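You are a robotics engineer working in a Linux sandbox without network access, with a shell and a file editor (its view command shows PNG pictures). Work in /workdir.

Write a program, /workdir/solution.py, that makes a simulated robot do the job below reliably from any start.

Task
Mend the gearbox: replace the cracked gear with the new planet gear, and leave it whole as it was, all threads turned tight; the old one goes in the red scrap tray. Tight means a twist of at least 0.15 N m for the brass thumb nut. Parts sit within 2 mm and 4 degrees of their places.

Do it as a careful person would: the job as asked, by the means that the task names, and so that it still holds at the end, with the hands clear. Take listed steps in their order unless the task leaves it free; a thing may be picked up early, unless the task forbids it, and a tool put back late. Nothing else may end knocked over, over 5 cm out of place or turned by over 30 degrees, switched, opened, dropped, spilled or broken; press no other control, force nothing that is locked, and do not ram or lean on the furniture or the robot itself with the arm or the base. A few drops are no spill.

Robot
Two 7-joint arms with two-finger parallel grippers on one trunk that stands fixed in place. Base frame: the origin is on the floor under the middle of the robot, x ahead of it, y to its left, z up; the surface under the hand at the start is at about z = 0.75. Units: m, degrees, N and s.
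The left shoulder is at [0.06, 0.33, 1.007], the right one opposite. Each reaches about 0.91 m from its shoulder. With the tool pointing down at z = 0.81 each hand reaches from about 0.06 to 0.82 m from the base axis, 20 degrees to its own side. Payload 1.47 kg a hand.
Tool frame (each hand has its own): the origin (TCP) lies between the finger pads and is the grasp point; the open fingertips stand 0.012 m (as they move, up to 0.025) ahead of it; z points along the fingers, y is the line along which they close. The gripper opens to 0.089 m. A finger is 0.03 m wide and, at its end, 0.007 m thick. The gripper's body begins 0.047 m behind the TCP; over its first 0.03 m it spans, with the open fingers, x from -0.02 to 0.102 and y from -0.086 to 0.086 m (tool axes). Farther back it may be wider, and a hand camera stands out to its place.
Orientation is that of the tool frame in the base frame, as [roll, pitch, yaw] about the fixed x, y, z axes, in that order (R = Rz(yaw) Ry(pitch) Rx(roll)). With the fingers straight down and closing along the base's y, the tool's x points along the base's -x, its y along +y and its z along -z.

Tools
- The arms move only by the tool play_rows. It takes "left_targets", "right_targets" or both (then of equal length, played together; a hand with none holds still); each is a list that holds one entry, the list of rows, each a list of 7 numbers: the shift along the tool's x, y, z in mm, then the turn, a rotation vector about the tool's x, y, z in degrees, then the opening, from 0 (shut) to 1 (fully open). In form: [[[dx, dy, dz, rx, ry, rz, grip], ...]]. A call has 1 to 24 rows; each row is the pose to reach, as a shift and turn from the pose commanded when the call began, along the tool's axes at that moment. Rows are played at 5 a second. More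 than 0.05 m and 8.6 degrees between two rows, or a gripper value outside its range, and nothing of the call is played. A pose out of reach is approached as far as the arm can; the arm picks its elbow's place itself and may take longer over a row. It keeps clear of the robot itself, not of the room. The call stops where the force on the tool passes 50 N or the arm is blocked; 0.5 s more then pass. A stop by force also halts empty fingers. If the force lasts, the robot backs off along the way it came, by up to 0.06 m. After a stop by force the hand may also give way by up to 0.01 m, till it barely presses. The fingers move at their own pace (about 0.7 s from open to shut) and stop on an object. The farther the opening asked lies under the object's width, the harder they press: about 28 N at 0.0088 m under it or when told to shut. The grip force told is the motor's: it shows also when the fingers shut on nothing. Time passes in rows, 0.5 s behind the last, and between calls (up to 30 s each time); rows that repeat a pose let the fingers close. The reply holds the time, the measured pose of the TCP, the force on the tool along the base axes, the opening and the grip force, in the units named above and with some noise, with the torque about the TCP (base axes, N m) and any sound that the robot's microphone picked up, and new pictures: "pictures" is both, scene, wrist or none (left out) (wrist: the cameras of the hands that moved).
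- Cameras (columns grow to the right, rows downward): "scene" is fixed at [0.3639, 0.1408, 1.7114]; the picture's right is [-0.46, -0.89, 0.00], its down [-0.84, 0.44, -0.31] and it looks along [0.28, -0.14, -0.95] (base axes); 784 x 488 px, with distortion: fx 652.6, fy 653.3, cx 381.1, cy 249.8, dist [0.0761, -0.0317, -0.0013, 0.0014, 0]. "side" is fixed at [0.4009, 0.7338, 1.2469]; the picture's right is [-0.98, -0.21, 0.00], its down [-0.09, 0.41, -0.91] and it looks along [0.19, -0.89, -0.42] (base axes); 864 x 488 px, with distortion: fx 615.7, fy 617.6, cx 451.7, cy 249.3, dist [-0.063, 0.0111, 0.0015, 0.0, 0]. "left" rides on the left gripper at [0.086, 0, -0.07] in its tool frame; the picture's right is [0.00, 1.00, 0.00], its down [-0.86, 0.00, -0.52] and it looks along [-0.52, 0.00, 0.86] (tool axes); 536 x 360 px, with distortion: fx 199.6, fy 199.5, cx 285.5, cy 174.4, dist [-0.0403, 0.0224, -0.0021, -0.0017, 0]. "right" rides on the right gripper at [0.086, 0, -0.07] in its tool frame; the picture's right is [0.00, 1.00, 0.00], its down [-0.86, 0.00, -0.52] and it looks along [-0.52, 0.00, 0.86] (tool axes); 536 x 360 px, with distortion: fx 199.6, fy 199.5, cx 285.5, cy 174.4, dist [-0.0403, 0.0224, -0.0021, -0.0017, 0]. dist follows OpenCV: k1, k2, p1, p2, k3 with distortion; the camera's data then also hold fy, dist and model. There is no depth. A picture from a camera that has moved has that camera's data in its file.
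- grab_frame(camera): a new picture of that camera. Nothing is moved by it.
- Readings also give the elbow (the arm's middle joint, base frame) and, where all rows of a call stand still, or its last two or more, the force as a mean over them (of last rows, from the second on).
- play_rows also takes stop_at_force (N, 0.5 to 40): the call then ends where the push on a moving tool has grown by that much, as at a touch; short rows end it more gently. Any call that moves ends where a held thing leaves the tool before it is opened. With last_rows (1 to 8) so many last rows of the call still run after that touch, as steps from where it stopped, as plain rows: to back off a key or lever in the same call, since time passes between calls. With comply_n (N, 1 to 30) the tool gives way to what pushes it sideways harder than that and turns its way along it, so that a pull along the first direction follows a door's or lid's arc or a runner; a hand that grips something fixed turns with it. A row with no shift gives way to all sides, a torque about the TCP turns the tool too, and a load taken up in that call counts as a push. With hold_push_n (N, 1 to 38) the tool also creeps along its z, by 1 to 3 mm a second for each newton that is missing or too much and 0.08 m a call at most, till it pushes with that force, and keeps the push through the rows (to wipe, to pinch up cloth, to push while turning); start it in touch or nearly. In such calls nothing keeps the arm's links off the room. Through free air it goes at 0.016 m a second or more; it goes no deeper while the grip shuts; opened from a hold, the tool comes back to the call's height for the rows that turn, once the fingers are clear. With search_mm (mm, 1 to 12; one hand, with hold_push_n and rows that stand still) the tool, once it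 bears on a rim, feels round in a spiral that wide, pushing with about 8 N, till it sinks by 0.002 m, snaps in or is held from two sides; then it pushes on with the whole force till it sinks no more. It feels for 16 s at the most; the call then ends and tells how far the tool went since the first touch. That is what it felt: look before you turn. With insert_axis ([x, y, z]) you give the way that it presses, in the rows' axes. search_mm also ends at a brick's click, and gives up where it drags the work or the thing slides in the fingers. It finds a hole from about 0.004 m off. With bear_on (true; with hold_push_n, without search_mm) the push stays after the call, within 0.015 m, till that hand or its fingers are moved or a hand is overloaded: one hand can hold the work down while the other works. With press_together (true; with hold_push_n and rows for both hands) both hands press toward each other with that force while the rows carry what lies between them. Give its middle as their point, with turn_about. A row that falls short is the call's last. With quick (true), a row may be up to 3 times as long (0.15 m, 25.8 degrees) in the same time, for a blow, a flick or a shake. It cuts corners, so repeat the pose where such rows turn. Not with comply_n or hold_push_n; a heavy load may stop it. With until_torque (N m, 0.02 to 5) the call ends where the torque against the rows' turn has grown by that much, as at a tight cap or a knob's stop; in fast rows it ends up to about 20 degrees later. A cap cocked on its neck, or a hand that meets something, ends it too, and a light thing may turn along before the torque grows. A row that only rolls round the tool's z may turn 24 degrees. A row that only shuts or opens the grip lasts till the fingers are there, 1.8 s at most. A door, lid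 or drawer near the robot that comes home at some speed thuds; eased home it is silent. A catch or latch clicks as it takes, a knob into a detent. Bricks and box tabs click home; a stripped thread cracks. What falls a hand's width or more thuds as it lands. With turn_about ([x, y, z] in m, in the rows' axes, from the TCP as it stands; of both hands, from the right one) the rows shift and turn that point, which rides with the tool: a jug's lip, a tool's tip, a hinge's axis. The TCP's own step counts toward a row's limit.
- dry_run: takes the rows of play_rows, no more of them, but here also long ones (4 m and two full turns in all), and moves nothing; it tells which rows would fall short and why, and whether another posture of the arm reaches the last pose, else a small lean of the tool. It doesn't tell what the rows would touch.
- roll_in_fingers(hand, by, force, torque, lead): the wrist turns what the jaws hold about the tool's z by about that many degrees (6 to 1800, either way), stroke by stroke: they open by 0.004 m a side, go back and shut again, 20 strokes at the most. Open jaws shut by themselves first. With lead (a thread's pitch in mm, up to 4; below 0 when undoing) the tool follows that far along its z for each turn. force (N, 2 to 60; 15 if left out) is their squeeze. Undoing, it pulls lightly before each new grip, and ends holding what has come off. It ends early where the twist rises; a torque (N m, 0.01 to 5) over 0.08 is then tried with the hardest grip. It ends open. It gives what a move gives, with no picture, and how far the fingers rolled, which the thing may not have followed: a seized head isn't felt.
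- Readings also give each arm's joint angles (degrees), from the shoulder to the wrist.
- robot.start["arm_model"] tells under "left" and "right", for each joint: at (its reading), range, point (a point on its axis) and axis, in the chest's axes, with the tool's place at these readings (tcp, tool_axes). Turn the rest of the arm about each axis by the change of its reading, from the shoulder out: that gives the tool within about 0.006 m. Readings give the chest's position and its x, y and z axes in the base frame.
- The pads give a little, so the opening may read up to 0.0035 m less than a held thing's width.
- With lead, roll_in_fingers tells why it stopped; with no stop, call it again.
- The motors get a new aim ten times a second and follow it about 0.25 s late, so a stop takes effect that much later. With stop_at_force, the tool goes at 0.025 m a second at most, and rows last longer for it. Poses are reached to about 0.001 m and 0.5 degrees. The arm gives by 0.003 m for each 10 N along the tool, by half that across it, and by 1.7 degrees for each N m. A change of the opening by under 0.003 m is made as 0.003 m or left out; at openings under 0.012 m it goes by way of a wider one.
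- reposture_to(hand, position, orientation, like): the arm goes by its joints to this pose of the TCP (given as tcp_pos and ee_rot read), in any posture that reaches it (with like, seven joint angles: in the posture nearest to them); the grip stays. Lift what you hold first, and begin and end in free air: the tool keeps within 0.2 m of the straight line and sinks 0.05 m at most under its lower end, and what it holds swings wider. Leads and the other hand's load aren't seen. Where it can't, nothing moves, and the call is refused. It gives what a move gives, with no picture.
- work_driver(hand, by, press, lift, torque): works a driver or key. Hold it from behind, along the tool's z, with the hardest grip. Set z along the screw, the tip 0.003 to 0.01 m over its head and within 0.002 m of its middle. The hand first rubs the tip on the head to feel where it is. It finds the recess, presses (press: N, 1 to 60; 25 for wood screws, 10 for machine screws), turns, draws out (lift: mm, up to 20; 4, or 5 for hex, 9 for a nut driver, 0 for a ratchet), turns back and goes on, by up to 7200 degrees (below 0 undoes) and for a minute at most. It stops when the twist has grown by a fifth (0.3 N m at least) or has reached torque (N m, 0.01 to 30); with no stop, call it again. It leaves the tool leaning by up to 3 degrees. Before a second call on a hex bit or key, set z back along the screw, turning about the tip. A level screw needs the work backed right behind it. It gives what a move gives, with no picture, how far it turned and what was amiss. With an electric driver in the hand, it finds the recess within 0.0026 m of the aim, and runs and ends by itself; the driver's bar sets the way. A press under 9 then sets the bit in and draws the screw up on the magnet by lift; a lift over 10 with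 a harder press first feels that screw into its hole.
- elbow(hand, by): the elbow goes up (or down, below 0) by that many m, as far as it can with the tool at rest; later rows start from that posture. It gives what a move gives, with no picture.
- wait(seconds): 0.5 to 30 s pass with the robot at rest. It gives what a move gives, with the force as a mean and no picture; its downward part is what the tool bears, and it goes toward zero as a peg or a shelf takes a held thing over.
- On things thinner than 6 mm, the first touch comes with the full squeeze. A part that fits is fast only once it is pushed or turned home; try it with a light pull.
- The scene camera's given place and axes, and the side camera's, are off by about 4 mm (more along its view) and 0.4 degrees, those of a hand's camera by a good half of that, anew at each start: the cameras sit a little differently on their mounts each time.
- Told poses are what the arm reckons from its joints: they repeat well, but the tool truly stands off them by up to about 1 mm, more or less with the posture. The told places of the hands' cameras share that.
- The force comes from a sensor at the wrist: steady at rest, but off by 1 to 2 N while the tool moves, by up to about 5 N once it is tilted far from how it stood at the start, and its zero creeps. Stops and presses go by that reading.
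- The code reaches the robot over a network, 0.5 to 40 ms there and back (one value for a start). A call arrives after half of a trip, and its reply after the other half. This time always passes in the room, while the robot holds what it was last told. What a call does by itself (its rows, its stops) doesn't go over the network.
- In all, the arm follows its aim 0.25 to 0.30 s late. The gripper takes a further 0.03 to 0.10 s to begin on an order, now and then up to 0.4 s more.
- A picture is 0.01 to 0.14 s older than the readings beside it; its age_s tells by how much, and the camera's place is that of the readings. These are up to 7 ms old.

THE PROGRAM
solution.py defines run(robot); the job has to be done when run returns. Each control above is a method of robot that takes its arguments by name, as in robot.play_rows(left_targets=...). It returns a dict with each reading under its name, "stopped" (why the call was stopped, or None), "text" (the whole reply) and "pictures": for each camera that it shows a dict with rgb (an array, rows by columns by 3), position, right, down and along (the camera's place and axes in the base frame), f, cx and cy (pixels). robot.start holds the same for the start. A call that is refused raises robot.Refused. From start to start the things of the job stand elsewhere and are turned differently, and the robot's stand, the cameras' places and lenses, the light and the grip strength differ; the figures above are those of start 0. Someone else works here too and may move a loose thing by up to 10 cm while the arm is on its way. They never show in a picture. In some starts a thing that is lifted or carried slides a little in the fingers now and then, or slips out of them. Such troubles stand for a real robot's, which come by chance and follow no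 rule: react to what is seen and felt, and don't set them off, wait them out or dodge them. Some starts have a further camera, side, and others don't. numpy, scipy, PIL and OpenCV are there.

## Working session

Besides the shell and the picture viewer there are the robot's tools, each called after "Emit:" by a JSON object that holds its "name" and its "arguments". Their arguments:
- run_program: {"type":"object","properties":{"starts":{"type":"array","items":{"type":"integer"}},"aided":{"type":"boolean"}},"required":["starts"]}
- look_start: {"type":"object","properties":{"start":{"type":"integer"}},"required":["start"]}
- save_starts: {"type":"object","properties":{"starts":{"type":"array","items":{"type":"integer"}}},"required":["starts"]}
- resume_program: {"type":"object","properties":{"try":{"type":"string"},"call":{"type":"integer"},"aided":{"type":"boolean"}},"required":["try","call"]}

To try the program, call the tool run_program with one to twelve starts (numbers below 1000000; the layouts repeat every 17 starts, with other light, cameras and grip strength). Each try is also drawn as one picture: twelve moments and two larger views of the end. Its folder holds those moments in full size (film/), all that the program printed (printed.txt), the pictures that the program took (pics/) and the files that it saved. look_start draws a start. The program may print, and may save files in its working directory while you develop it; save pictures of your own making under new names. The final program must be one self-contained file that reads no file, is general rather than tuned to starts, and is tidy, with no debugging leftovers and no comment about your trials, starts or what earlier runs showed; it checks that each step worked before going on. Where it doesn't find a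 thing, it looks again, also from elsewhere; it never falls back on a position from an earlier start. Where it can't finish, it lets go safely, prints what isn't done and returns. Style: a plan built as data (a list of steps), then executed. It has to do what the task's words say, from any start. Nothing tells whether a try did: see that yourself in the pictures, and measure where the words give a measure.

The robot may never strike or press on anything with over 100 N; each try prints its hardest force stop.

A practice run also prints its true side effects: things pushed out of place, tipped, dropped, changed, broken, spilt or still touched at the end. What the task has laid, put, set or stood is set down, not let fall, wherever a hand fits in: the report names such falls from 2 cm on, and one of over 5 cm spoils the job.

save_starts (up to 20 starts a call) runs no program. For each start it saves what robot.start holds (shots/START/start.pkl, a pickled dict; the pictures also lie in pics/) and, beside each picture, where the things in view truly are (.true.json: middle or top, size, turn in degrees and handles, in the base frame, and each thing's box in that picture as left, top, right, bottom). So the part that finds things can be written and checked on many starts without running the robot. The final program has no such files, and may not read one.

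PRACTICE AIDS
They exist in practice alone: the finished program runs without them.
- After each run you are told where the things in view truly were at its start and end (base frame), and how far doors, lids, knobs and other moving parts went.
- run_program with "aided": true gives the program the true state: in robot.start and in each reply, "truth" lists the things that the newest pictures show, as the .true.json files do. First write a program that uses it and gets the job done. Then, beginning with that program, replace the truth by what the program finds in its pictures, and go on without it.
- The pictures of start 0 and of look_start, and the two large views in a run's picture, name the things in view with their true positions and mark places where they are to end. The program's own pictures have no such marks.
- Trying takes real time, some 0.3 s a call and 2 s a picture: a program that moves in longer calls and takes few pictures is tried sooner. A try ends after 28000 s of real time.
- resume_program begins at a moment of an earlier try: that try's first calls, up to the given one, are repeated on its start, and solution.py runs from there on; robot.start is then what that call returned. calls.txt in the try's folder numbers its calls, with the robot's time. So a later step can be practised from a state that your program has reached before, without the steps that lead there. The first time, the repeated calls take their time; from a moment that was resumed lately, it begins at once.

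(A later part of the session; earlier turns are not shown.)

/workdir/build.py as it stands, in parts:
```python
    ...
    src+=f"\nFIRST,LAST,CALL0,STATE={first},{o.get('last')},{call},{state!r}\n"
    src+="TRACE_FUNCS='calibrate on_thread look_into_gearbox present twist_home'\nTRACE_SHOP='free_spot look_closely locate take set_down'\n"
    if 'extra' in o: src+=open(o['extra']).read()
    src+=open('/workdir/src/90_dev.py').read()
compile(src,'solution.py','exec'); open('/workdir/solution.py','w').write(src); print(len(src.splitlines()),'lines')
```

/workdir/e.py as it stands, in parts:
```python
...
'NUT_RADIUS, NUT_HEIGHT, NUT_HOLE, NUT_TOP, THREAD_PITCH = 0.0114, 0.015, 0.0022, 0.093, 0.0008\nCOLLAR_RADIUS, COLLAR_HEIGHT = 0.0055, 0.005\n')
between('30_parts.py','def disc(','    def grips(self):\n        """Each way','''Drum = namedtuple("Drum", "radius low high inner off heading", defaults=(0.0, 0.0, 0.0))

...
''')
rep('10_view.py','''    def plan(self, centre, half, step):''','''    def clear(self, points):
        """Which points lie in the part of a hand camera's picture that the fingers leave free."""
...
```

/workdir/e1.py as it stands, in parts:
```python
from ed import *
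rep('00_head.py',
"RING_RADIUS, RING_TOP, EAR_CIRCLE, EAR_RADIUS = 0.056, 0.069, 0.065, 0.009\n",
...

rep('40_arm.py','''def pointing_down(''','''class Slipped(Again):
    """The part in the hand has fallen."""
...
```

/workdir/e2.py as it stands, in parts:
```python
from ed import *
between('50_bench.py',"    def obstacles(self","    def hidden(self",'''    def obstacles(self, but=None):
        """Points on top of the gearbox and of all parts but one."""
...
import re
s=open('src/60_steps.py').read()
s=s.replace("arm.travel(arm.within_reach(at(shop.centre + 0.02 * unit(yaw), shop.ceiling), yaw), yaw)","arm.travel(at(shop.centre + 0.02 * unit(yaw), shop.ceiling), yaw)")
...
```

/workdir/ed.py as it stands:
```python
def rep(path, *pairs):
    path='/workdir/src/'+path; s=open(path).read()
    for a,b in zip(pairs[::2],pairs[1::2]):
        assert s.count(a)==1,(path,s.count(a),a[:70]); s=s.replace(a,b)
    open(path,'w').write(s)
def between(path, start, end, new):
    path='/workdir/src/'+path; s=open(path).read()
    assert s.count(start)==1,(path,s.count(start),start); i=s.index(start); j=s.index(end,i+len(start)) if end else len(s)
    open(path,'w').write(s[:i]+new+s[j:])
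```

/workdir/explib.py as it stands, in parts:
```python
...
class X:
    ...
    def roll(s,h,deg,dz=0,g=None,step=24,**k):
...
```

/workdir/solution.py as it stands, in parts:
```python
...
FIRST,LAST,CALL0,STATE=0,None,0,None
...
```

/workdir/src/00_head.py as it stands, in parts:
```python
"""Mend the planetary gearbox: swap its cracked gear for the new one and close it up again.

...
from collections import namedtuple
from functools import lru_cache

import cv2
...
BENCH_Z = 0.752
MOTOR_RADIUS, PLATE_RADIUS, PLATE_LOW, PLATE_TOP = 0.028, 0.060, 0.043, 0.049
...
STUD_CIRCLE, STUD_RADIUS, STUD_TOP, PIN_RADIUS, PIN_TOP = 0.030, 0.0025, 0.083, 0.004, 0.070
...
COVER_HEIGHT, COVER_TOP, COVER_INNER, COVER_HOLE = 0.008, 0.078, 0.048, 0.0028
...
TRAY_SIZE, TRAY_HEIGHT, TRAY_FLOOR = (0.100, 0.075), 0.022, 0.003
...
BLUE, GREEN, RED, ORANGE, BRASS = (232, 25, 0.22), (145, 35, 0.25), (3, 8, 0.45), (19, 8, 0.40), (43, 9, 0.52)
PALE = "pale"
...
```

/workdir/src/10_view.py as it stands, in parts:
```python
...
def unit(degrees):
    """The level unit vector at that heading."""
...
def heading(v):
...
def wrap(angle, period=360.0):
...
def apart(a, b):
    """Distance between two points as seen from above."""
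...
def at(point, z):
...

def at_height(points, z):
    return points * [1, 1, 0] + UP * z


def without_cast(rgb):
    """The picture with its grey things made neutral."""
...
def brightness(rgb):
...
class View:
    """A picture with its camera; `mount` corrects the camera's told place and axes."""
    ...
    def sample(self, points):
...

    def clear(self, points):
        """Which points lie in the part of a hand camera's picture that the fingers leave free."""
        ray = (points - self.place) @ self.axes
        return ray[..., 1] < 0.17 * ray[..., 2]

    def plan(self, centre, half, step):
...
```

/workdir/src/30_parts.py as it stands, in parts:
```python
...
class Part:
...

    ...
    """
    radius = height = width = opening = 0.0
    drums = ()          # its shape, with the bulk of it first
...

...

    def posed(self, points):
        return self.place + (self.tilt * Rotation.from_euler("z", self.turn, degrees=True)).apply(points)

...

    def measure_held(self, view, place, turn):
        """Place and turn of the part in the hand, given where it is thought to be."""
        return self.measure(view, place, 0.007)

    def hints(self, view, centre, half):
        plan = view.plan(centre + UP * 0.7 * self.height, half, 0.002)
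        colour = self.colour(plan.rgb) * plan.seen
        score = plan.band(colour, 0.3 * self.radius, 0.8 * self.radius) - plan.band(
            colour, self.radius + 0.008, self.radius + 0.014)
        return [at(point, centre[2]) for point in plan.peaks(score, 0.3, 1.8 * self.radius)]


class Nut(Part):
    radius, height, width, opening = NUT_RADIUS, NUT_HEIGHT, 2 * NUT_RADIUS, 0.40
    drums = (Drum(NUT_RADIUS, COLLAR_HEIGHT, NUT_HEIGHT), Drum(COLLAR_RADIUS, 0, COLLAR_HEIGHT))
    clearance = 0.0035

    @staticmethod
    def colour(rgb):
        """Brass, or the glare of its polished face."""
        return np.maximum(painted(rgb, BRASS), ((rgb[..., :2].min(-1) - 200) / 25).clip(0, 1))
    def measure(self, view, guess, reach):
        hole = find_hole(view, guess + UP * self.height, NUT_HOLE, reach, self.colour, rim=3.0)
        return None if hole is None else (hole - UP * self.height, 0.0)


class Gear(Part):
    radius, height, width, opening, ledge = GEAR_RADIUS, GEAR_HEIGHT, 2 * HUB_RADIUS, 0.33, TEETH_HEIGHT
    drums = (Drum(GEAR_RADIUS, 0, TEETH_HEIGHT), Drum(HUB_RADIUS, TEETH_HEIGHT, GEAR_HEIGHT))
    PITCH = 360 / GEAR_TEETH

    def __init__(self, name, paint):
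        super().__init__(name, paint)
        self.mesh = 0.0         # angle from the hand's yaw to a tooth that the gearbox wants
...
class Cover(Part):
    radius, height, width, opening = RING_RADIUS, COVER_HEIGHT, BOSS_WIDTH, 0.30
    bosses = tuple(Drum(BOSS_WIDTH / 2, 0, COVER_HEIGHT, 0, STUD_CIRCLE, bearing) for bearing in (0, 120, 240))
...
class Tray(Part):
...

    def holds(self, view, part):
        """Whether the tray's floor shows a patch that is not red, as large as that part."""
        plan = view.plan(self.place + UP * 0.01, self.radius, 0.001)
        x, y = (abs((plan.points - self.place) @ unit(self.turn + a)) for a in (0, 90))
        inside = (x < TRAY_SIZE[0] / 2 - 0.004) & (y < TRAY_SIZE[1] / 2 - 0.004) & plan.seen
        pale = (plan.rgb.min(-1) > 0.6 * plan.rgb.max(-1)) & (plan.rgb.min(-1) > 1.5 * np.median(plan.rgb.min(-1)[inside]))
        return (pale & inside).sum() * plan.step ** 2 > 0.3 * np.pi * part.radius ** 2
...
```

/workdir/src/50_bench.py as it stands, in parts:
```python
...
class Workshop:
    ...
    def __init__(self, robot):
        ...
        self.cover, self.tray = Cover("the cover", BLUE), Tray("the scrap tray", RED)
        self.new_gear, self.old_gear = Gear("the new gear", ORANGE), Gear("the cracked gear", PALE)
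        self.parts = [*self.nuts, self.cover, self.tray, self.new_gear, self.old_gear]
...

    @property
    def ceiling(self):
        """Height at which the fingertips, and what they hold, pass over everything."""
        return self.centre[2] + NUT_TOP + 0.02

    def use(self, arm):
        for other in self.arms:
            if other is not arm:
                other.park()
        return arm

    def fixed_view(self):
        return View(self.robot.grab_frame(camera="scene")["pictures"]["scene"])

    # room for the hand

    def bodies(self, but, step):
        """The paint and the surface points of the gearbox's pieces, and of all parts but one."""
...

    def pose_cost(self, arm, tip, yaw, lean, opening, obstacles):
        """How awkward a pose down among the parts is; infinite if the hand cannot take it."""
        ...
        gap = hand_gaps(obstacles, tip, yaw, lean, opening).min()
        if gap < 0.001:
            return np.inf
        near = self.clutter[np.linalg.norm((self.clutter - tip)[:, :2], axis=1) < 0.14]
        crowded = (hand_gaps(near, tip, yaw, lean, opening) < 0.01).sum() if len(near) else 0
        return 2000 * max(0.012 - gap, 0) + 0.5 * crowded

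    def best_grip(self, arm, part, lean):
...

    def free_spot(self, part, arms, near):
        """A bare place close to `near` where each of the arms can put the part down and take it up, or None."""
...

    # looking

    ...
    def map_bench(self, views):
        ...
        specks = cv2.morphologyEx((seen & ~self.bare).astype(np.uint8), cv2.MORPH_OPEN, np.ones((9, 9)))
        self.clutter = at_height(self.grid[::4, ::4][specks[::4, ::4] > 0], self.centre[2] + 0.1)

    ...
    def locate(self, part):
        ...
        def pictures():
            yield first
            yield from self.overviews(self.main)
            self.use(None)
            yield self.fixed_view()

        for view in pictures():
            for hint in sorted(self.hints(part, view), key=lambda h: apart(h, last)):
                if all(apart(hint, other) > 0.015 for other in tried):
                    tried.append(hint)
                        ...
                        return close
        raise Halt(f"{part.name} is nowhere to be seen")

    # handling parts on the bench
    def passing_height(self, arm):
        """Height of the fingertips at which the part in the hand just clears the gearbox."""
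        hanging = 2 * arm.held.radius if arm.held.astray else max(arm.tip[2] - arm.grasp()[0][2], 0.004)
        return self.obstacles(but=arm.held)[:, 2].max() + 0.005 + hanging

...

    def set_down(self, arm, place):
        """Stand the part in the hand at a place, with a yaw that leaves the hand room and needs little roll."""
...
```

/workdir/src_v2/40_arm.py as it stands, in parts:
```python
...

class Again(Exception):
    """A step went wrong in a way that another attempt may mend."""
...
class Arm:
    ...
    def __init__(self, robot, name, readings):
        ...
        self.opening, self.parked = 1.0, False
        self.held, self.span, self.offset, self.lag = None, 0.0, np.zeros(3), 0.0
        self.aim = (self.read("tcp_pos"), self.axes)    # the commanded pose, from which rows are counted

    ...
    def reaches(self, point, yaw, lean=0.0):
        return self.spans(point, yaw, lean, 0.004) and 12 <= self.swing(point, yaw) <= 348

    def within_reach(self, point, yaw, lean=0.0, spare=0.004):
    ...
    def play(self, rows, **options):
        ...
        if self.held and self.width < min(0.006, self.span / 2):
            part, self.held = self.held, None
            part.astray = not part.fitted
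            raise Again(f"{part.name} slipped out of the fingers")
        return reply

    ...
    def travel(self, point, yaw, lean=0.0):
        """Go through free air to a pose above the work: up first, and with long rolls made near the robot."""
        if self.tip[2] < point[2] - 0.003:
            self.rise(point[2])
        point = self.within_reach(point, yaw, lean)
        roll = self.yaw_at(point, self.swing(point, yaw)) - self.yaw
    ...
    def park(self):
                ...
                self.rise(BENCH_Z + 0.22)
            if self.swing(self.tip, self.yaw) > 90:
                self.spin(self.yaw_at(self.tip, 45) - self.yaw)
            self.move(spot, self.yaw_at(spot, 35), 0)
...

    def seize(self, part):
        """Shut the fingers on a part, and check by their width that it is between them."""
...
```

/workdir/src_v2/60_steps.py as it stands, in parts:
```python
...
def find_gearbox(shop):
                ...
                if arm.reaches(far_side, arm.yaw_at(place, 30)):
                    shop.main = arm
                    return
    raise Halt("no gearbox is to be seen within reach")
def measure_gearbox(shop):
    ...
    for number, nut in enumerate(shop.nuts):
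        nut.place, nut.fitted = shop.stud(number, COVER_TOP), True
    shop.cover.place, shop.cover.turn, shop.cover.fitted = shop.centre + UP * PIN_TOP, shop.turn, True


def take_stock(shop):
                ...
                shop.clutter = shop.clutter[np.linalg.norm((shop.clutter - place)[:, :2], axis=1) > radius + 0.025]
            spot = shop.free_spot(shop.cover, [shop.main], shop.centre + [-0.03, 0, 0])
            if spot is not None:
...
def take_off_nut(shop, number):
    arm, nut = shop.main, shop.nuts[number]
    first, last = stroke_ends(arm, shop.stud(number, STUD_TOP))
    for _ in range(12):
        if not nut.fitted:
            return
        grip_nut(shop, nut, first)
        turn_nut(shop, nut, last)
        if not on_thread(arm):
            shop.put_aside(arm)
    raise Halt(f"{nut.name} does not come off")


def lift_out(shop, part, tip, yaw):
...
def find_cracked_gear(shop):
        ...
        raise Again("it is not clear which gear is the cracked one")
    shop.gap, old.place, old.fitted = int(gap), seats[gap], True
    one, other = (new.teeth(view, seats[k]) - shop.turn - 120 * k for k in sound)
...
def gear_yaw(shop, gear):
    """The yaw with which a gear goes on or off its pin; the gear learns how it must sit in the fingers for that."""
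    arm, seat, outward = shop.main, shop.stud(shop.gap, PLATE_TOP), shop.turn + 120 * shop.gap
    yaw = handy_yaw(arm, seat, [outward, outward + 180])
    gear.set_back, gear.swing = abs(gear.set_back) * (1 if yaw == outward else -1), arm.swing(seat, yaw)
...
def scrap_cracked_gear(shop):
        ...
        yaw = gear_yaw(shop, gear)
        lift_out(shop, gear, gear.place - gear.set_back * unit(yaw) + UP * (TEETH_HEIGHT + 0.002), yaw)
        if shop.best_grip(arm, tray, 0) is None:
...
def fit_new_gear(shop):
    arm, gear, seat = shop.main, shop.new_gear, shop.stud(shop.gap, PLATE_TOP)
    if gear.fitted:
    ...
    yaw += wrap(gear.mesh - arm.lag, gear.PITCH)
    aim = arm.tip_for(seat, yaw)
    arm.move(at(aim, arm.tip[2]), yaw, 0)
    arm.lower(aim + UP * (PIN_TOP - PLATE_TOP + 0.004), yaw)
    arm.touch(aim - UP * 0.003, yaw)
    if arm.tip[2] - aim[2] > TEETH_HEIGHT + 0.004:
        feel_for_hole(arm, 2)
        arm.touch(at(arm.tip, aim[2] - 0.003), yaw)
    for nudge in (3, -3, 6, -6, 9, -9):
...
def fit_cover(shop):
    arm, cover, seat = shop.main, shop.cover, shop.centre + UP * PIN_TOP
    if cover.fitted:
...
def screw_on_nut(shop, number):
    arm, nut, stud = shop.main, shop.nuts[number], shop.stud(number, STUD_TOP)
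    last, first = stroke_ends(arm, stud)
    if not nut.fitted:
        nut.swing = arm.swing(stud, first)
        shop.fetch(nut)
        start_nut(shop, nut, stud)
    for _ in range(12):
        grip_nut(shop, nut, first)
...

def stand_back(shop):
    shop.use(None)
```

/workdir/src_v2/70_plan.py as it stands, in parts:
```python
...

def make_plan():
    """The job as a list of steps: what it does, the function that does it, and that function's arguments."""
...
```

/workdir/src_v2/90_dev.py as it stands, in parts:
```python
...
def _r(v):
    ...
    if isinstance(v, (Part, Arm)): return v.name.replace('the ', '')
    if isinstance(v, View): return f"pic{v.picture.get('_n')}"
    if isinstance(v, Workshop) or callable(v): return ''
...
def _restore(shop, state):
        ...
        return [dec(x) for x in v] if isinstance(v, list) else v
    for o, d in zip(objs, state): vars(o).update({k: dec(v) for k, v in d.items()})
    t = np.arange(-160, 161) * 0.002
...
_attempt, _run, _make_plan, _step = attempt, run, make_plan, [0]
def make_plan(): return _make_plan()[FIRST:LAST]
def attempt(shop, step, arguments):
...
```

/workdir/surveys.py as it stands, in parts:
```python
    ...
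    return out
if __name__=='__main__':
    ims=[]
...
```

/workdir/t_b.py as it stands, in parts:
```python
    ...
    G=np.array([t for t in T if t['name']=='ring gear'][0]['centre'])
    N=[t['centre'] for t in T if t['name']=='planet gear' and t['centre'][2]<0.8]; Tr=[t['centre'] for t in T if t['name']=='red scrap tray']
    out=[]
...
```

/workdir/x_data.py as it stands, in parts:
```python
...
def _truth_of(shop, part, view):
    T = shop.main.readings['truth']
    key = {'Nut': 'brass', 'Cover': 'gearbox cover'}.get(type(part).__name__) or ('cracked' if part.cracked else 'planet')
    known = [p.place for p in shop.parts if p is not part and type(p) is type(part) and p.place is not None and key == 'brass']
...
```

View /workdir/v/a.png

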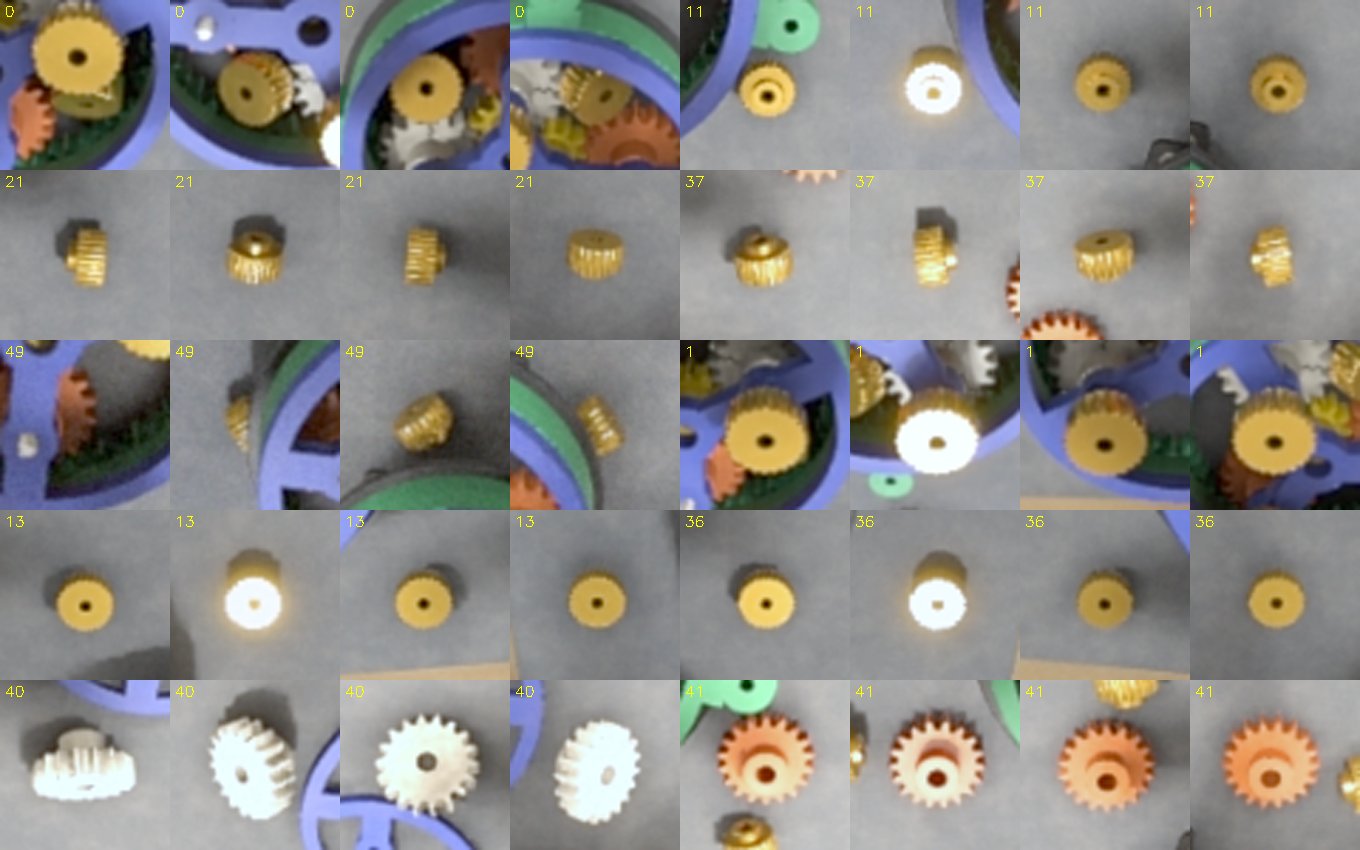

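```bash
cd /workdir && cat > src/55_stray.py <<'EOF'

# ---------------------------------------------------------------- parts that have fallen

def votes_for(paint, rgb):
    """How each pixel speaks for (up to 1) or against (down to -1) a part of that paint lying on what the picture mostly shows."""
    hue, saturation, value = cv2.split(cv2.cvtColor(rgb / 255, cv2.COLOR_RGB2HSV))
    glare = ((np.sort(rgb, -1)[..., 1] - 190) / 30).clip(0, 1)
    if paint == PALE:
        tint = np.log(rgb.min(-1) + 10) / 2 * (saturation < 0.3)
    else:
        tint = saturation * (3 - 2 * abs(wrap(hue - paint[0])) / paint[1]).clip(0, 1) * (value > 0.06)
    votes = ((tint - np.percentile(tint, 70) - 0.17) / 0.08).clip(-1, 1)
    if paint == BLUE:
        return votes
    halo = (6 * cv2.GaussianBlur(1.0 * (rgb.min(-1) > 235), (0, 0), len(rgb) / 14)).clip(0, 1)
    return glare + (1 - glare) * votes * (1 - halo * (paint != PALE))


class Sight:
    """What one picture says about the shape of a part near `centre`, on a grid of cells square to the line of sight."""
    FINE = 3

    def __init__(self, view, centre, half, cell, part, bodies):
        along = centre - view.place
        right = np.cross(view.axes[:, 1], along)
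        self.axes = np.array([v / np.linalg.norm(v) for v in (right, np.cross(along, right), along)]).T
        self.eye, self.scale, self.size = view.place, np.linalg.norm(along) / cell, 2 * int(half / cell)
        ticks = ((np.arange(self.size * self.FINE) + 0.5) / self.FINE - self.size / 2) * cell
        points = centre + np.stack(np.meshgrid(ticks, ticks), -1) @ self.axes[:, :2].T
        rgb, seen = view.sample(points)
        votes = (votes_for(part.paint, rgb) * seen * view.clear(points)).astype(np.float32)
        votes = np.pad(cv2.resize(votes, (self.size,) * 2, interpolation=cv2.INTER_AREA)[1:-1, 1:-1], 1)
        self.votes, self.depth = votes.ravel(), np.full(votes.size, np.inf)
        for paint, body in bodies:
            cells, depth = self.cells(body)
            np.minimum.at(self.depth, cells, depth)
            if paint == part.paint:
                self.votes[cells] = self.votes[cells].clip(max=0)

    def cells(self, points):
        q = (points - self.eye) @ self.axes
        column, row = ((q[..., k] / q[..., 2] * self.scale + self.size / 2).clip(0, self.size - 1).astype(int) for k in (0, 1))
        return row * self.size + column, q[..., 2]

    def covered(self, clouds):
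        """For each cloud of points, the cells in which it would show."""
        cells, depth = self.cells(clouds)
        covered = np.zeros((len(clouds), len(self.votes)), np.float32)
        np.put_along_axis(covered, cells * (depth < self.depth[cells] + 0.002), 1, axis=1)
        return covered


GRAV, PEN, SHR = 15, 3, 0.4
def fit_pose(shop, part, views, guess):
    """The pose near `guess` whose outline best fits the pictures: share of agreement, middle of the bulk, rotation."""
    cell, half = 0.0009 + 0.04 * part.radius, 1.4 * part.radius + 0.015
    middle, m = UP * (part.drums[0].low + part.drums[0].high) / 2, SHR * cell
    shape = surface(tuple(Drum(0.97 * d.radius - m, d.low + m, d.high - m, *d[3:]) for d in part.drums), cell) - middle
    bodies = shop.bodies(part, 0.75 * cell)
    sights = [Sight(view, guess, half, cell, part, bodies) for view in views]
    area = np.pi * (part.radius ** 2 - part.drums[0].inner ** 2) / cell ** 2
    size = 2 * int(half / cell)

    def voxels(points):
        return tuple(np.moveaxis(((points - guess) / cell + size / 2).clip(0, size - 1).astype(int), -1, 0))

    solid = np.zeros((size,) * 3, bool)
    solid[voxels(np.vstack([points for _, points in bodies]))] = True
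    solid = np.pad(solid[1:-1, 1:-1, 1:-1], 1)

    def merit(places, turns):
        clouds = places[:, None] + shape @ turns.as_matrix().transpose(0, 2, 1)
        low = clouds[..., 2].min(1) - m - shop.centre[2]
        return (sum(sight.covered(clouds) @ sight.votes for sight in sights) / area / len(sights)
                - 100 * (-0.0005 - low).clip(0) - GRAV * (low + shop.centre[2] - guess[2]) * 0.0114 / part.radius - PEN * solid[voxels(clouds)].mean(1))

    random = np.random.default_rng(0)
    turns = Rotation.from_quat(random.normal(size=(48, 4)))
    places, scores = np.tile(guess, (48, 1)), np.full(48, -np.inf)
    for round_, spread in enumerate(np.geomspace(1, 0.05, 48)):
        kept = np.argsort(-scores)[:48 >> round_ // 12]
        places, turns, scores = places[kept], turns[kept], scores[kept]
        parents = np.tile(np.arange(len(kept)), 192 // len(kept))
        noise = spread * random.normal(size=(2, len(parents), 3))
        new_places, new_turns = places[parents] + (0.003 + 0.05 * part.radius) * noise[0], Rotation.from_rotvec(0.35 * noise[1]) * turns[parents]
        scores = np.concatenate([scores, merit(new_places, new_turns)])
        best = scores.reshape(-1, len(kept)).argmax(0) * len(kept) + np.arange(len(kept))
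        places, turns, scores = np.vstack([places, new_places])[best], Rotation.concatenate([turns, new_turns])[best], scores[best]
    return scores, places, turns, sights, shape
EOF
python3 - <<'EOF'
from ed import *
rep('10_view.py','''    def clear(self, points):
        """Which points lie in the part of a hand camera's picture that the fingers leave free."""
        ray = (points - self.place) @ self.axes
        return ray[..., 1] < 0.17 * ray[..., 2]
''','''    def clear(self, points):
        """Which points lie in the part of a hand camera's picture that the wide open fingers leave free."""
        across, down, along = np.moveaxis((points - self.place) @ self.axes, -1, 0)
        return down < np.where(abs(across) < 0.3 * along, 0.6, 0.17) * along
''')
EOF
sed -i 's/Pool(8)/Pool(2)/' t_fit.py; export OMP_NUM_THREADS=1 OPENBLAS_NUM_THREADS=1; python3 t_fit.py 0 3 5 7 9 11 51 21 37 49 20 43 44 1 12 2 13 19 35 36 40 41 42 45
```

```text
0 first n r33 z0.811 tilt 35 -> 21 err [-1.6  0.8  0.1] score 0.92 alt [] 1.0s
3 first n r32 z0.811 tilt 39 -> 26 err [-0.7  1.3 -0.6] score 0.88 alt [] 1.1s
5 first n r36 z0.811 tilt 38 -> 27 err [-1.4 -0.  -0.5] score 0.76 alt [(118, 0.76)] 1.0s
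7 first n r36 z0.811 tilt 37 -> 26 err [-1.  -0.1 -0.4] score 0.83 alt [] 1.0s
9 first n r36 z0.81 tilt 21 -> 13 err [-1.6 -0.5  1.8] score 0.77 alt [(137, 0.75), (142, 0.75)] 1.0s
11 first n r84 z0.759 tilt 180 -> 3 err [ 0.9  0.9 -0.2] score 1.15 alt [(163, 1.15), (164, 1.15)] 1.1s
51 third n r89 z0.759 tilt 180 -> 167 err [ 0.1 -1.3  2.3] score 0.94 alt [] 1.0s
21 first n r127 z0.764 tilt 90 -> 11 err [-0.   0.2 -3.5] score 1.03 alt [(133, 1.02)] 1.0s
37 first n r122 z0.764 tilt 90 -> 19 err [ 1.2  0.1 -3. ] score 1.01 alt [(102, 1.0)] 1.1s
49 first n r58 z0.764 tilt 90 -> 9 err [ 0.3 -1.7 -4.1] score 0.67 alt [(142, 0.66)] 1.1s
20 third n r42 z0.838 tilt 4 -> 29 err [ 0.6 -0.2  2.1] score 0.94 alt [] 1.1s
43 first n r26 z0.843 tilt 3 -> 17 err [1.  1.9 0.5] score 0.78 alt [(123, 0.77)] 1.1s
44 second  r48 z0.837 tilt 2 -> 150 err [-0.8  1.1  5.5] score 0.95 alt [(12, 0.95), (10, 0.95)] 1.1s
1 second  r30 z0.842 tilt 0 -> 25 err [-0.3 -0.3  1.3] score 0.91 alt [] 0.9s
12 second  r30 z0.842 tilt 0 -> 26 err [0.6 0.  1.1] score 0.88 alt [(139, 0.88)] 0.9s
2 third n r75 z0.759 tilt 0 -> 13 err [-1.2 -0.5  0.9] score 0.91 alt [] 1.1s
13 third n r105 z0.759 tilt 0 -> 11 err [0.5 1.  0.8] score 1.18 alt [] 0.9s
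19 second  r124 z0.759 tilt 0 -> 9 err [ 0.2 -0.3  1.3] score 1.05 alt [] 0.9s
35 first n r118 z0.759 tilt 0 -> 6 err [-1.  -0.1  0.4] score 1.18 alt [] 1.0s
36 second  r106 z0.759 tilt 0 -> 8 err [-0.4 -0.1  0.6] score 1.14 alt [] 1.0s
40 cracked r164 z0.766 tilt 134 -> 115 err [-0.3  0.6  2.9] score 0.46 alt [(57, 0.45)] 1.6s
41 new gea r97 z0.762 tilt 0 -> 4 err [-1.5 -1.   1.3] score 0.71 alt [] 1.5s
42 cover r85 z0.794 tilt 44 -> 137 err [-1.9 -1.5  2.4] score 1.50 alt [(42, 1.5), (42, 1.49)] 1.5s
45 third n r84 z0.759 tilt 0 -> 10 err [0.4 1.2 0.7] score 1.06 alt [] 0.8s
```

View /workdir/v/a.png

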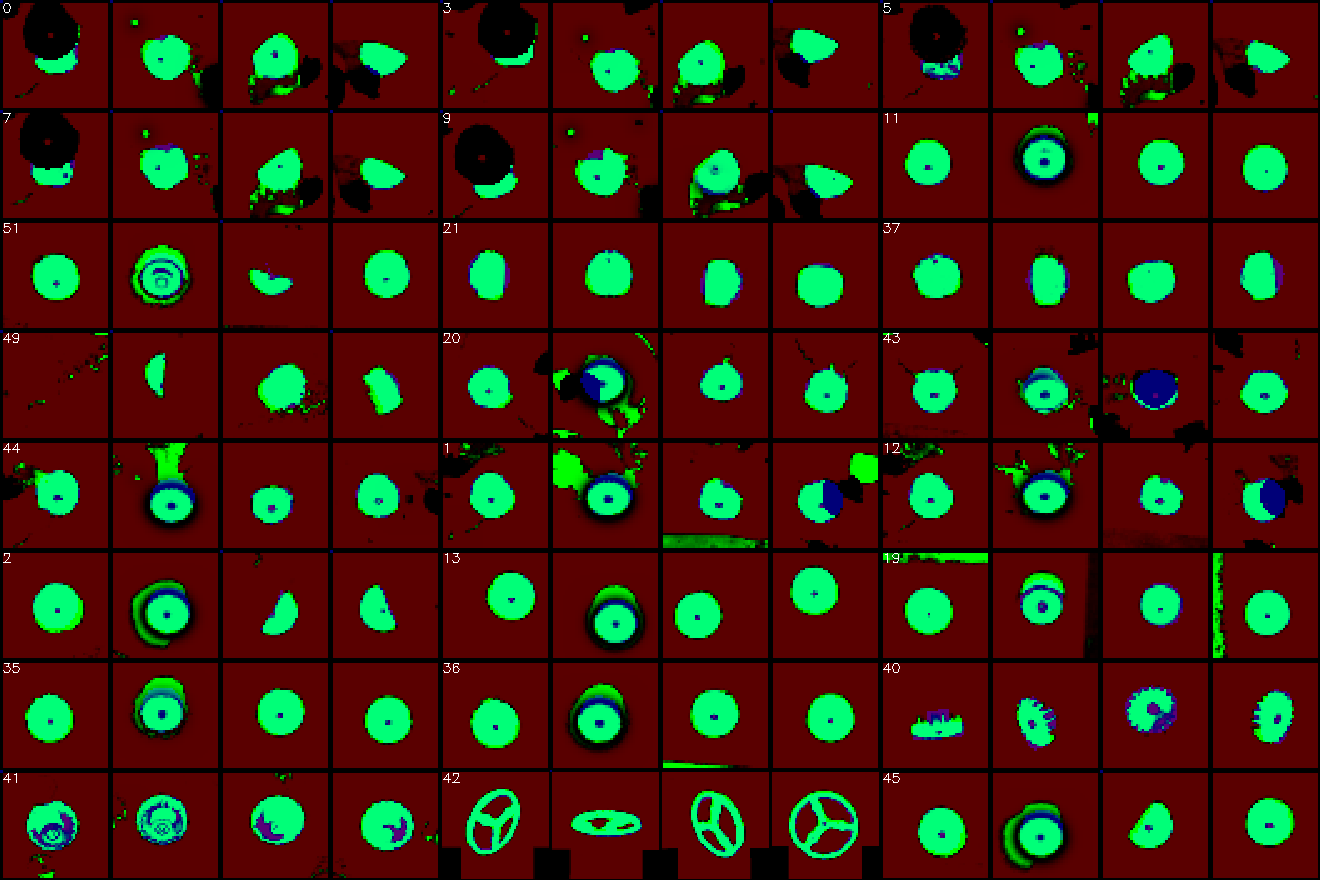

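```bash
cd /workdir && python3 - <<'EOF'
from ed import *
between('55_stray.py','GRAV, PEN',None,'''import os
GRAV, PEN, BORE, OFF, THR = [float(x) for x in os.environ.get('PAR', '10 3 0.3 0.4 0.17').split()]
def fit_pose(shop, part, views, guess):
    """The pose near `guess` whose outline best fits the pictures: share of agreement, middle of the bulk, rotation."""
    bulk, cell, half = part.drums[0], 0.0009 + 0.04 * part.radius, 1.4 * part.radius + 0.015
    middle = UP * (bulk.low + bulk.high) / 2
    shape, mouths = surface(part.drums, cell) - middle, np.array([UP * 0, UP * part.height]) - middle
    bodies = shop.bodies(part, 0.75 * cell)
    sights = [Sight(view, guess, half, cell, part, bodies) for view in views]
    area = np.pi * (part.radius ** 2 - part.drums[0].inner ** 2) / cell ** 2
    size = 2 * int(half / cell)

    def voxels(points):
        return tuple(np.moveaxis(((points - guess) / cell + size / 2).clip(0, size - 1).astype(int), -1, 0))

    solid = np.zeros((size,) * 3, bool)
    solid[voxels(np.vstack([points for _, points in bodies]))] = True
    solid = np.pad(solid[1:-1, 1:-1, 1:-1], 1)

    def merit(poses):
        places, axes = poses[:, None, :3], Rotation.from_rotvec(poses[:, 3:6]).as_matrix().transpose(0, 2, 1)
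        growth = 1 + cell * (0.7 * np.tanh(poses[:, 6:, None]) - 0.4) / [bulk.radius, bulk.radius, (bulk.high - bulk.low) / 2]
        clouds, outlines = places + shape @ axes, places + (shape * growth) @ axes
        low = clouds[..., 2].min(1)
        seen = sum(sight.covered(outlines) @ sight.votes / area + BORE * sight.bores(places + mouths @ axes) for sight in sights)
        return (seen / len(sights) - 100 * (shop.centre[2] - 0.0005 - low).clip(0)
                - GRAV * (low - guess[2]) * 0.0114 / part.radius - PEN * solid[voxels(clouds)].mean(1))

    random = np.random.default_rng(0)
    poses = np.hstack([np.tile(guess, (48, 1)), Rotation.from_quat(random.normal(size=(48, 4))).as_rotvec(), np.zeros((48, 1))])
    scores, steps = merit(poses), np.repeat([0.003 + 0.05 * part.radius, 0.45, 1.5], [3, 3, 1])
    for round_, spread in enumerate(np.geomspace(1, 0.05, 48)):
        kept = np.argsort(-scores)[:48 >> round_ // 12]
        tries = np.tile(poses[kept], (192 // len(kept), 1)) + spread * steps * random.normal(size=(192, 7))
        poses, scores = np.vstack([poses[kept], tries]), np.concatenate([scores[kept], merit(tries)])
        best = scores.reshape(-1, len(kept)).argmax(0) * len(kept) + np.arange(len(kept))
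        poses, scores = poses[best], scores[best]
    return scores, poses[:, :3], Rotation.from_rotvec(poses[:, 3:6]), sights, shape
''')
rep('55_stray.py','''        for paint, body in bodies:''','''        light, blur = brightness(rgb), part.bore / cell * self.FINE
        spots = cv2.morphologyEx(cv2.GaussianBlur(light, (0, 0), 0.4 * blur), cv2.MORPH_BLACKHAT,
                                 cv2.getStructuringElement(cv2.MORPH_ELLIPSE, (2 * int(1.7 * blur) + 1,) * 2))
        spots = ((np.tanh(2 * spots) - OFF) * seen * view.clear(points)).astype(np.float32)
        self.spots = np.pad(cv2.resize(spots, (self.size,) * 2, interpolation=cv2.INTER_AREA)[1:-1, 1:-1], 1).ravel()
        for paint, body in bodies:''','''    def covered(self''','''    def bores(self, mouths):
        """How well dark spots show at those ends of the bore that face the camera."""
        cells, depth = self.cells(mouths)
        outward = mouths - mouths[:, ::-1]
        facing = -outward @ self.axes[:, 2] / np.linalg.norm(outward, axis=-1)
        return (self.spots[cells] * (2 * facing - 0.4).clip(0, 1) * (depth < self.depth[cells] + 0.002)).sum(1)

    def covered(self''','- 0.17) / 0.08','- THR) / 0.08')
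rep('30_parts.py','radius = height = width = opening = 0.0','radius = height = width = opening = bore = 0.0',
'radius, height, width, opening = NUT_RADIUS, NUT_HEIGHT, 2 * NUT_RADIUS, 0.40','radius, height, width, opening, bore = NUT_RADIUS, NUT_HEIGHT, 2 * NUT_RADIUS, 0.40, NUT_HOLE',
'radius, height, width, opening, ledge = GEAR_RADIUS, GEAR_HEIGHT, 2 * HUB_RADIUS, 0.33, TEETH_HEIGHT','radius, height, width, opening, bore = GEAR_RADIUS, GEAR_HEIGHT, 2 * HUB_RADIUS, 0.33, BORE_RADIUS\n    ledge = TEETH_HEIGHT',
'radius, height, width, opening = RING_RADIUS, COVER_HEIGHT, BOSS_WIDTH, 0.30','radius, height, width, opening, bore = RING_RADIUS, COVER_HEIGHT, BOSS_WIDTH, 0.30, BORE_RADIUS')
EOF
export OMP_NUM_THREADS=1 OPENBLAS_NUM_THREADS=1; python3 t_fit.py 0 3 5 7 9 11 51 21 37 49 20 43 44 1 12 2 13 19 35 36 40 41 42 45
```

```text
0 first n r33 z0.811 tilt 35 -> 26 err [-0.8  0.1  0.3] score 0.99 alt [] 1.7s
3 first n r32 z0.811 tilt 39 -> 32 err [-0.7  1.1 -0.3] score 0.94 alt [] 1.6s
5 first n r36 z0.811 tilt 38 -> 46 err [-2.3 -0.8  1.5] score 0.75 alt [(134, 0.72), (128, 0.71)] 1.5s
7 first n r36 z0.811 tilt 37 -> 43 err [-2.  -2.   0.7] score 0.77 alt [(93, 0.75), (92, 0.75)] 1.6s
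9 first n r36 z0.81 tilt 21 -> 24 err [-1.3 -0.9  1. ] score 0.84 alt [] 1.6s
11 first n r84 z0.759 tilt 180 -> 173 err [0.8 0.5 1. ] score 1.30 alt [(2, 1.28)] 1.5s
51 third n r89 z0.759 tilt 180 -> 175 err [-0.4 -1.2  1.3] score 1.13 alt [(1, 1.07), (4, 1.06)] 1.5s
21 first n r127 z0.764 tilt 90 -> 96 err [-0.  -0.7  0.2] score 1.10 alt [] 1.6s
37 first n r122 z0.764 tilt 90 -> 93 err [-0.8 -0.8  0. ] score 1.09 alt [] 1.6s
49 first n r58 z0.764 tilt 90 -> 91 err [-1.2 -1.3 -0.8] score 0.65 alt [] 1.5s
20 third n r42 z0.838 tilt 4 -> 8 err [0.8 0.1 1.6] score 1.01 alt [] 1.5s
43 first n r26 z0.843 tilt 3 -> 7 err [1.4 1.8 0.5] score 0.91 alt [] 1.5s
44 second  r48 z0.837 tilt 2 -> 1 err [0.6 1.4 1.8] score 1.07 alt [] 1.5s
1 second  r30 z0.842 tilt 0 -> 7 err [-0.6  0.2  0.9] score 1.02 alt [] 1.6s
12 second  r30 z0.842 tilt 0 -> 7 err [0.7 0.5 0.8] score 0.98 alt [] 1.6s
2 third n r75 z0.759 tilt 0 -> 8 err [ 0.4 -0.7  0.6] score 1.11 alt [] 1.6s
13 third n r105 z0.759 tilt 0 -> 12 err [ 0.4 -0.8  0.5] score 1.38 alt [] 1.8s
19 second  r124 z0.759 tilt 0 -> 4 err [ 0.3 -0.6  1.4] score 1.15 alt [] 1.9s
35 first n r118 z0.759 tilt 0 -> 8 err [-0.5 -0.3  0.6] score 1.40 alt [] 1.6s
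36 second  r106 z0.759 tilt 0 -> 8 err [-0.1 -0.8  0.7] score 1.40 alt [] 1.6s
40 cracked r164 z0.766 tilt 134 -> 130 err [-0.6 -0.4  0.8] score 0.52 alt [] 2.4s
41 new gea r97 z0.762 tilt 0 -> 4 err [-1.  -0.4  1.3] score 0.85 alt [] 2.9s
42 cover r85 z0.794 tilt 44 -> 44 err [-1.4 -0.8  0.6] score 1.69 alt [(136, 1.68)] 3.4s
45 third n r84 z0.759 tilt 0 -> 13 err [1.9 1.1 1.1] score 1.28 alt [] 1.4s
```

```bash
cd /workdir && cat > src/55_stray.py <<'EOF'

# ---------------------------------------------------------------- finding a part that has fallen

def votes_for(paint, rgb, size):
    """How each pixel speaks for (up to 1) or against (down to -1) a part of that paint, with a radius of `size` pixels."""
    hue, saturation, value = cv2.split(cv2.cvtColor(rgb / 255, cv2.COLOR_RGB2HSV))
    if paint == PALE:
        tint = np.log(rgb.min(-1) + 10) / 2 - 1.8
    else:
        tint = saturation * (3 - 2 * abs(wrap(hue - paint[0])) / paint[1]).clip(0, 1) * (value > 0.06)
    ground = cv2.medianBlur((255 * tint.clip(0, 1)).astype(np.uint8), 2 * int(2.5 * size) + 1) / 255
    votes = (8 * ((tint - ground) / (0.7 - ground).clip(0.6 if paint == PALE else 0.2) - 0.25)).clip(-1, 1)
    if paint == PALE:
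        return np.where(saturation < 0.3, votes, -1)
    if paint == BLUE:
        return votes
    glare = ((np.sort(rgb, -1)[..., 1] - 190) / 30).clip(0, 1) * (cv2.blur(rgb.min(-1), (int(5 * size),) * 2) < 170)
    halo = (6 * cv2.GaussianBlur(1.0 * (rgb.min(-1) > 235), (0, 0), 0.4 * size)).clip(0, 1)
    return glare + (1 - glare) * votes * (1 - halo)


class Sight:
    """What one picture says about a part near `centre`, on a grid of cells square to the line of sight."""

    def __init__(self, view, centre, half, cell, part, bodies, fine=3):
        along = centre - view.place
        right = np.cross(view.axes[:, 1], along)
        self.axes = np.array([v / np.linalg.norm(v) for v in (right, np.cross(along, right), along)]).T
        self.eye, self.scale, self.size = view.place, np.linalg.norm(along) / cell, 2 * int(half / cell)
        ticks = ((np.arange(self.size * fine) + 0.5) / fine - self.size / 2) * cell
        points = centre + np.stack(np.meshgrid(ticks, ticks), -1) @ self.axes[:, :2].T
        rgb, seen = view.sample(points)

        def in_cells(image):
            image = cv2.resize((image * seen * view.clear(points)).astype(np.float32), (self.size,) * 2, interpolation=cv2.INTER_AREA)
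            return np.pad(image[1:-1, 1:-1], 1).ravel()

        bore = part.bore / cell * fine
        darker = cv2.morphologyEx(cv2.GaussianBlur(brightness(rgb), (0, 0), 0.4 * bore), cv2.MORPH_BLACKHAT,
                                  cv2.getStructuringElement(cv2.MORPH_ELLIPSE, (2 * int(1.7 * bore) + 1,) * 2))
        self.spots = in_cells(np.tanh(2 * darker) - 0.4)
        self.votes = in_cells(votes_for(part.paint, rgb, part.radius / cell * fine))
        self.depth = np.full(self.size ** 2, np.inf)
        for paint, body in bodies:
            cells, _, depth = self.cells(body)
            np.minimum.at(self.depth, cells, depth)
            if paint == part.paint:
                self.votes[cells] = self.votes[cells].clip(max=0)

    def cells(self, points):
        """The cell in which each point lies, whether no known body hides it, and its depth."""
        x, y, depth = np.moveaxis((points - self.eye) @ self.axes, -1, 0)
        column, row = ((v / depth * self.scale + self.size / 2).clip(0, self.size - 1).astype(int) for v in (x, y))
        cells = row * self.size + column
        return cells, depth < self.depth[cells] + 0.002, depth

    def blobs(self, points, radius):
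        """How much the picture has a patch of the part's paint, of a radius in cells, at each point."""
        paint = self.votes.clip(0).reshape(self.size, self.size)
        cells, visible, _ = self.cells(points)
        return (cv2.GaussianBlur(paint, (0, 0), 0.5 * radius) - cv2.GaussianBlur(paint, (0, 0), 1.5 * radius)).ravel()[cells] * visible

    def outlines(self, clouds):
        """For each cloud of points, the sum of the votes of the cells in which it would show."""
        cells, visible, _ = self.cells(clouds)
        covered = np.zeros((len(clouds), self.size ** 2), np.float32)
        np.put_along_axis(covered, cells * visible, 1, axis=1)
        return covered @ self.votes

    def bores(self, mouths):
        """For each pair of ends of a bore, how well a dark spot shows at the one that faces the camera."""
        cells, visible, depth = self.cells(mouths)
        facing = (depth[:, ::-1] - depth) / np.linalg.norm(mouths[0, 0] - mouths[0, 1])
        return (self.spots[cells] * visible * (2 * facing - 0.4).clip(0, 1)).sum(1)


def likely_places(shop, part, views, near):
    """Where, on the bench round `near` or on the gearbox, the pictures agree on a patch of the part's paint."""
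    cell, ticks = 0.0025, np.arange(-0.25, 0.25, 0.004)
    points = shop.centre + np.stack(np.meshgrid(ticks, ticks, np.arange(0.008, 0.105, 0.008)), -1).reshape(-1, 3)
    on_gearbox = points[np.linalg.norm((points - shop.centre)[:, :2], axis=1) < PLATE_RADIUS + 0.7 * part.radius]
    on_bench = points[points[:, 2] < shop.centre[2] + part.radius + 0.006] + at(near - shop.centre, 0)
    points, bodies = np.vstack([on_gearbox, on_bench]), shop.bodies(part, 0.0012)
    score = sum(Sight(view, at(near, shop.centre[2]), 0.3, cell, part, bodies, fine=1).blobs(points, part.radius / cell) for view in views)
    for _ in range(4):
        best = points[np.argmax(score)]
        score[np.linalg.norm(points - best, axis=1) < 1.5 * part.radius] = -np.inf
        yield best


import os
GRAV, PEN, BORE = [float(x) for x in os.environ.get('PAR', '10 3 0.4').split()]
def fit_pose(shop, part, views, guess):
    """The resting pose near `guess` that best fits the pictures: how well it does, the part's place, and its rotation."""
    bulk, cell, half = part.drums[0], 0.0009 + 0.04 * part.radius, 1.4 * part.radius + 0.015
    middle, size = UP * (bulk.low + bulk.high) / 2, 2 * int(half / cell)
    shape, mouths = surface(part.drums, cell) - middle, np.outer([0, part.height], UP) - middle
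    bodies = shop.bodies(part, 0.75 * cell)
    sights = [Sight(view, guess, half, cell, part, bodies) for view in views]
    area = np.pi * (bulk.radius ** 2 - bulk.inner ** 2) / cell ** 2

    def voxels(points):
        return tuple(np.moveaxis(((points - guess) / cell + size / 2).clip(0, size - 1).astype(int), -1, 0))

    solid = np.zeros((size,) * 3, bool)
    solid[voxels(np.vstack([points for _, points in bodies]))] = True
    solid = np.pad(solid[1:-1, 1:-1, 1:-1], 1)

    def merit(poses):
        """A pose is a place, a rotation vector, and a number for how much blur thickens the outline."""
        places, axes = poses[:, None, :3], Rotation.from_rotvec(poses[:, 3:6]).as_matrix().transpose(0, 2, 1)
        growth = 1 + cell * (0.7 * np.tanh(poses[:, 6:, None]) - 0.4) / [bulk.radius, bulk.radius, (bulk.high - bulk.low) / 2]
        clouds, thick = places + shape @ axes, places + (shape * growth) @ axes
        seen = np.mean([sight.outlines(thick) / area + BORE * sight.bores(places + mouths @ axes) for sight in sights], 0)
        low = clouds[..., 2].min(1)
        sunk, raised = (shop.centre[2] - 0.001 - low).clip(0), (low - guess[2] + part.height / 2) / part.radius
        return seen - 100 * sunk - GRAV * 0.0114 * raised - PEN * solid[voxels(clouds)].mean(1)

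    random = np.random.default_rng(0)
    poses = np.hstack([np.tile(guess, (48, 1)), Rotation.from_quat(random.normal(size=(48, 4))).as_rotvec(), np.zeros((48, 1))])
    scores, steps = merit(poses), np.repeat([0.003 + 0.05 * part.radius, 0.45, 1.5], [3, 3, 1])
    for count, spread in enumerate(np.geomspace(1, 0.05, 48)):
        kept = np.argsort(-scores)[:48 >> count // 12]
        tries = np.tile(poses[kept], (192 // len(kept), 1)) + spread * steps * random.normal(size=(192, 7))
        poses, scores = np.vstack([poses[kept], tries]), np.concatenate([scores[kept], merit(tries)])
        best = scores.reshape(-1, len(kept)).argmax(0) * len(kept) + np.arange(len(kept))
        poses, scores = poses[best], scores[best]
    pose = poses[np.argmax(scores)]
    rotation = Rotation.from_rotvec(pose[3:6])
    return scores.max(), pose[:3] - rotation.apply(middle), rotation


def survey(shop, point):
    """Pictures of a place from four sides."""
    arm, views = shop.use(shop.main), []
    arm.opening, point = 1.0, np.minimum(point, shop.centre + [0.1, 1, 1])
    for swing in sorted((30, 120, 210, 300), reverse=bool(arm.swing(arm.tip, arm.yaw) > 180)):
        yaw = arm.yaw_at(point, swing)
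        arm.travel(at(point - 0.035 * unit(yaw), shop.ceiling + 0.01), yaw)
        views.append(arm.look())
    return views


def find_stray(shop, part):
    """Look for a fallen part, first where it was lost, and learn how it lies."""
    for near in [part.place, *(shop.centre + np.array([[-0.12, 0, 0], [0, 0.15, 0], [0.05, -0.15, 0], [-0.25, 0, 0]]))]:
        views = survey(shop, near)
        for guess in likely_places(shop, part, views, near):
            score, place, rotation = fit_pose(shop, part, views, guess)
            middle = place + rotation.apply(UP * part.height / 2)
            if score > 0.35:
                if apart(middle, near) > 0.02:
                    views += survey(shop, middle)
                _, place, rotation = fit_pose(shop, part, views, middle)
                return part.lay(place, rotation)
    raise Halt(f"{part.name} is nowhere to be seen")
EOF
cat > src/56_retrieve.py <<'EOF'

# ---------------------------------------------------------------- picking it up again

Pinch = namedtuple("Pinch", "cost arm tip yaw lean width")


def pinches(shop, arm, part):
    """All ways for the pads to meet a piece of a fallen part, priced by the hold and by how far they can right it."""
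    shifts = np.array([(x, 0, depth) for x in (0, -5, 5, -9, 9, -12, 12) for depth in (-2, 1, 3, 5, 8, 12)]) / 1000
    for drum in part.handles():
        line = part.posed(drum.off * unit(drum.heading) + np.outer(np.linspace(drum.low, drum.high, 11), UP))
        for yaw in heading(part.axis) + np.arange(0, 360, 10):
            skew = abs(part.axis @ unit(yaw + 90))
            for lean in np.arange(arm.leans[0], arm.leans[1] + 1, 10) if skew < 0.35 else []:
                axes, upright = pointing_down(yaw, lean).as_matrix(), lean + part.tipped(yaw)
                put = np.clip(upright, *arm.leans)
                x, _, z = np.moveaxis((line - line[5]) @ axes - shifts[:, None], -1, 0)
                hold = ((abs(x) < 0.0135) & (z < -0.001)).mean(1) * (drum.high - drum.low)
                corner = shifts[:, 2] * np.cos(np.radians(put)) + (0.015 + np.sign(put) * shifts[:, 0]) * abs(np.sin(np.radians(put)))
                cost = (0.1 / hold.clip(0.001) + 700 * abs(shifts[:, 0]) + 1500 * (corner - drum.radius).clip(0) + 40 * skew + 50 * drum.off
                        + 0.1 * (abs(lean) + abs(put)) + 0.8 * abs(upright - put) + 60 * (arm is not shop.main))
                tips = line[5] + shifts @ axes.T
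                above = tips[:, 2] - 0.015 * abs(np.sin(np.radians(lean))) > shop.centre[2] + 0.001
                for k in np.flatnonzero(above & (hold > 0.003)):
                    yield Pinch(cost[k], arm, tips[k], yaw, lean, 2 * drum.radius + skew * (drum.high - drum.low))


def best_pinch(shop, part):
    """The best pinch for which the hand has room, with the width to which it opens; None if there is none."""
    own, best = part.points(0.002), None
    obstacles, close = shop.obstacles(but=part), shop.obstacles(but=part, step=0.0015)
    close = close[np.linalg.norm(close - own.mean(0), axis=1) < part.radius + 0.03]
    for cost, arm, tip, yaw, lean, width in sorted((p for arm in shop.arms for p in pinches(shop, arm, part)), key=lambda p: p.cost):
        if best and cost > best.cost:
            break
        pose, tight = (tip, yaw, lean), (width + 0.004) / arm.STROKE
        if not arm.reaches(*pose) or hand_gaps(close[::16], *pose, tight).min(initial=1) < 0.0008:
            continue
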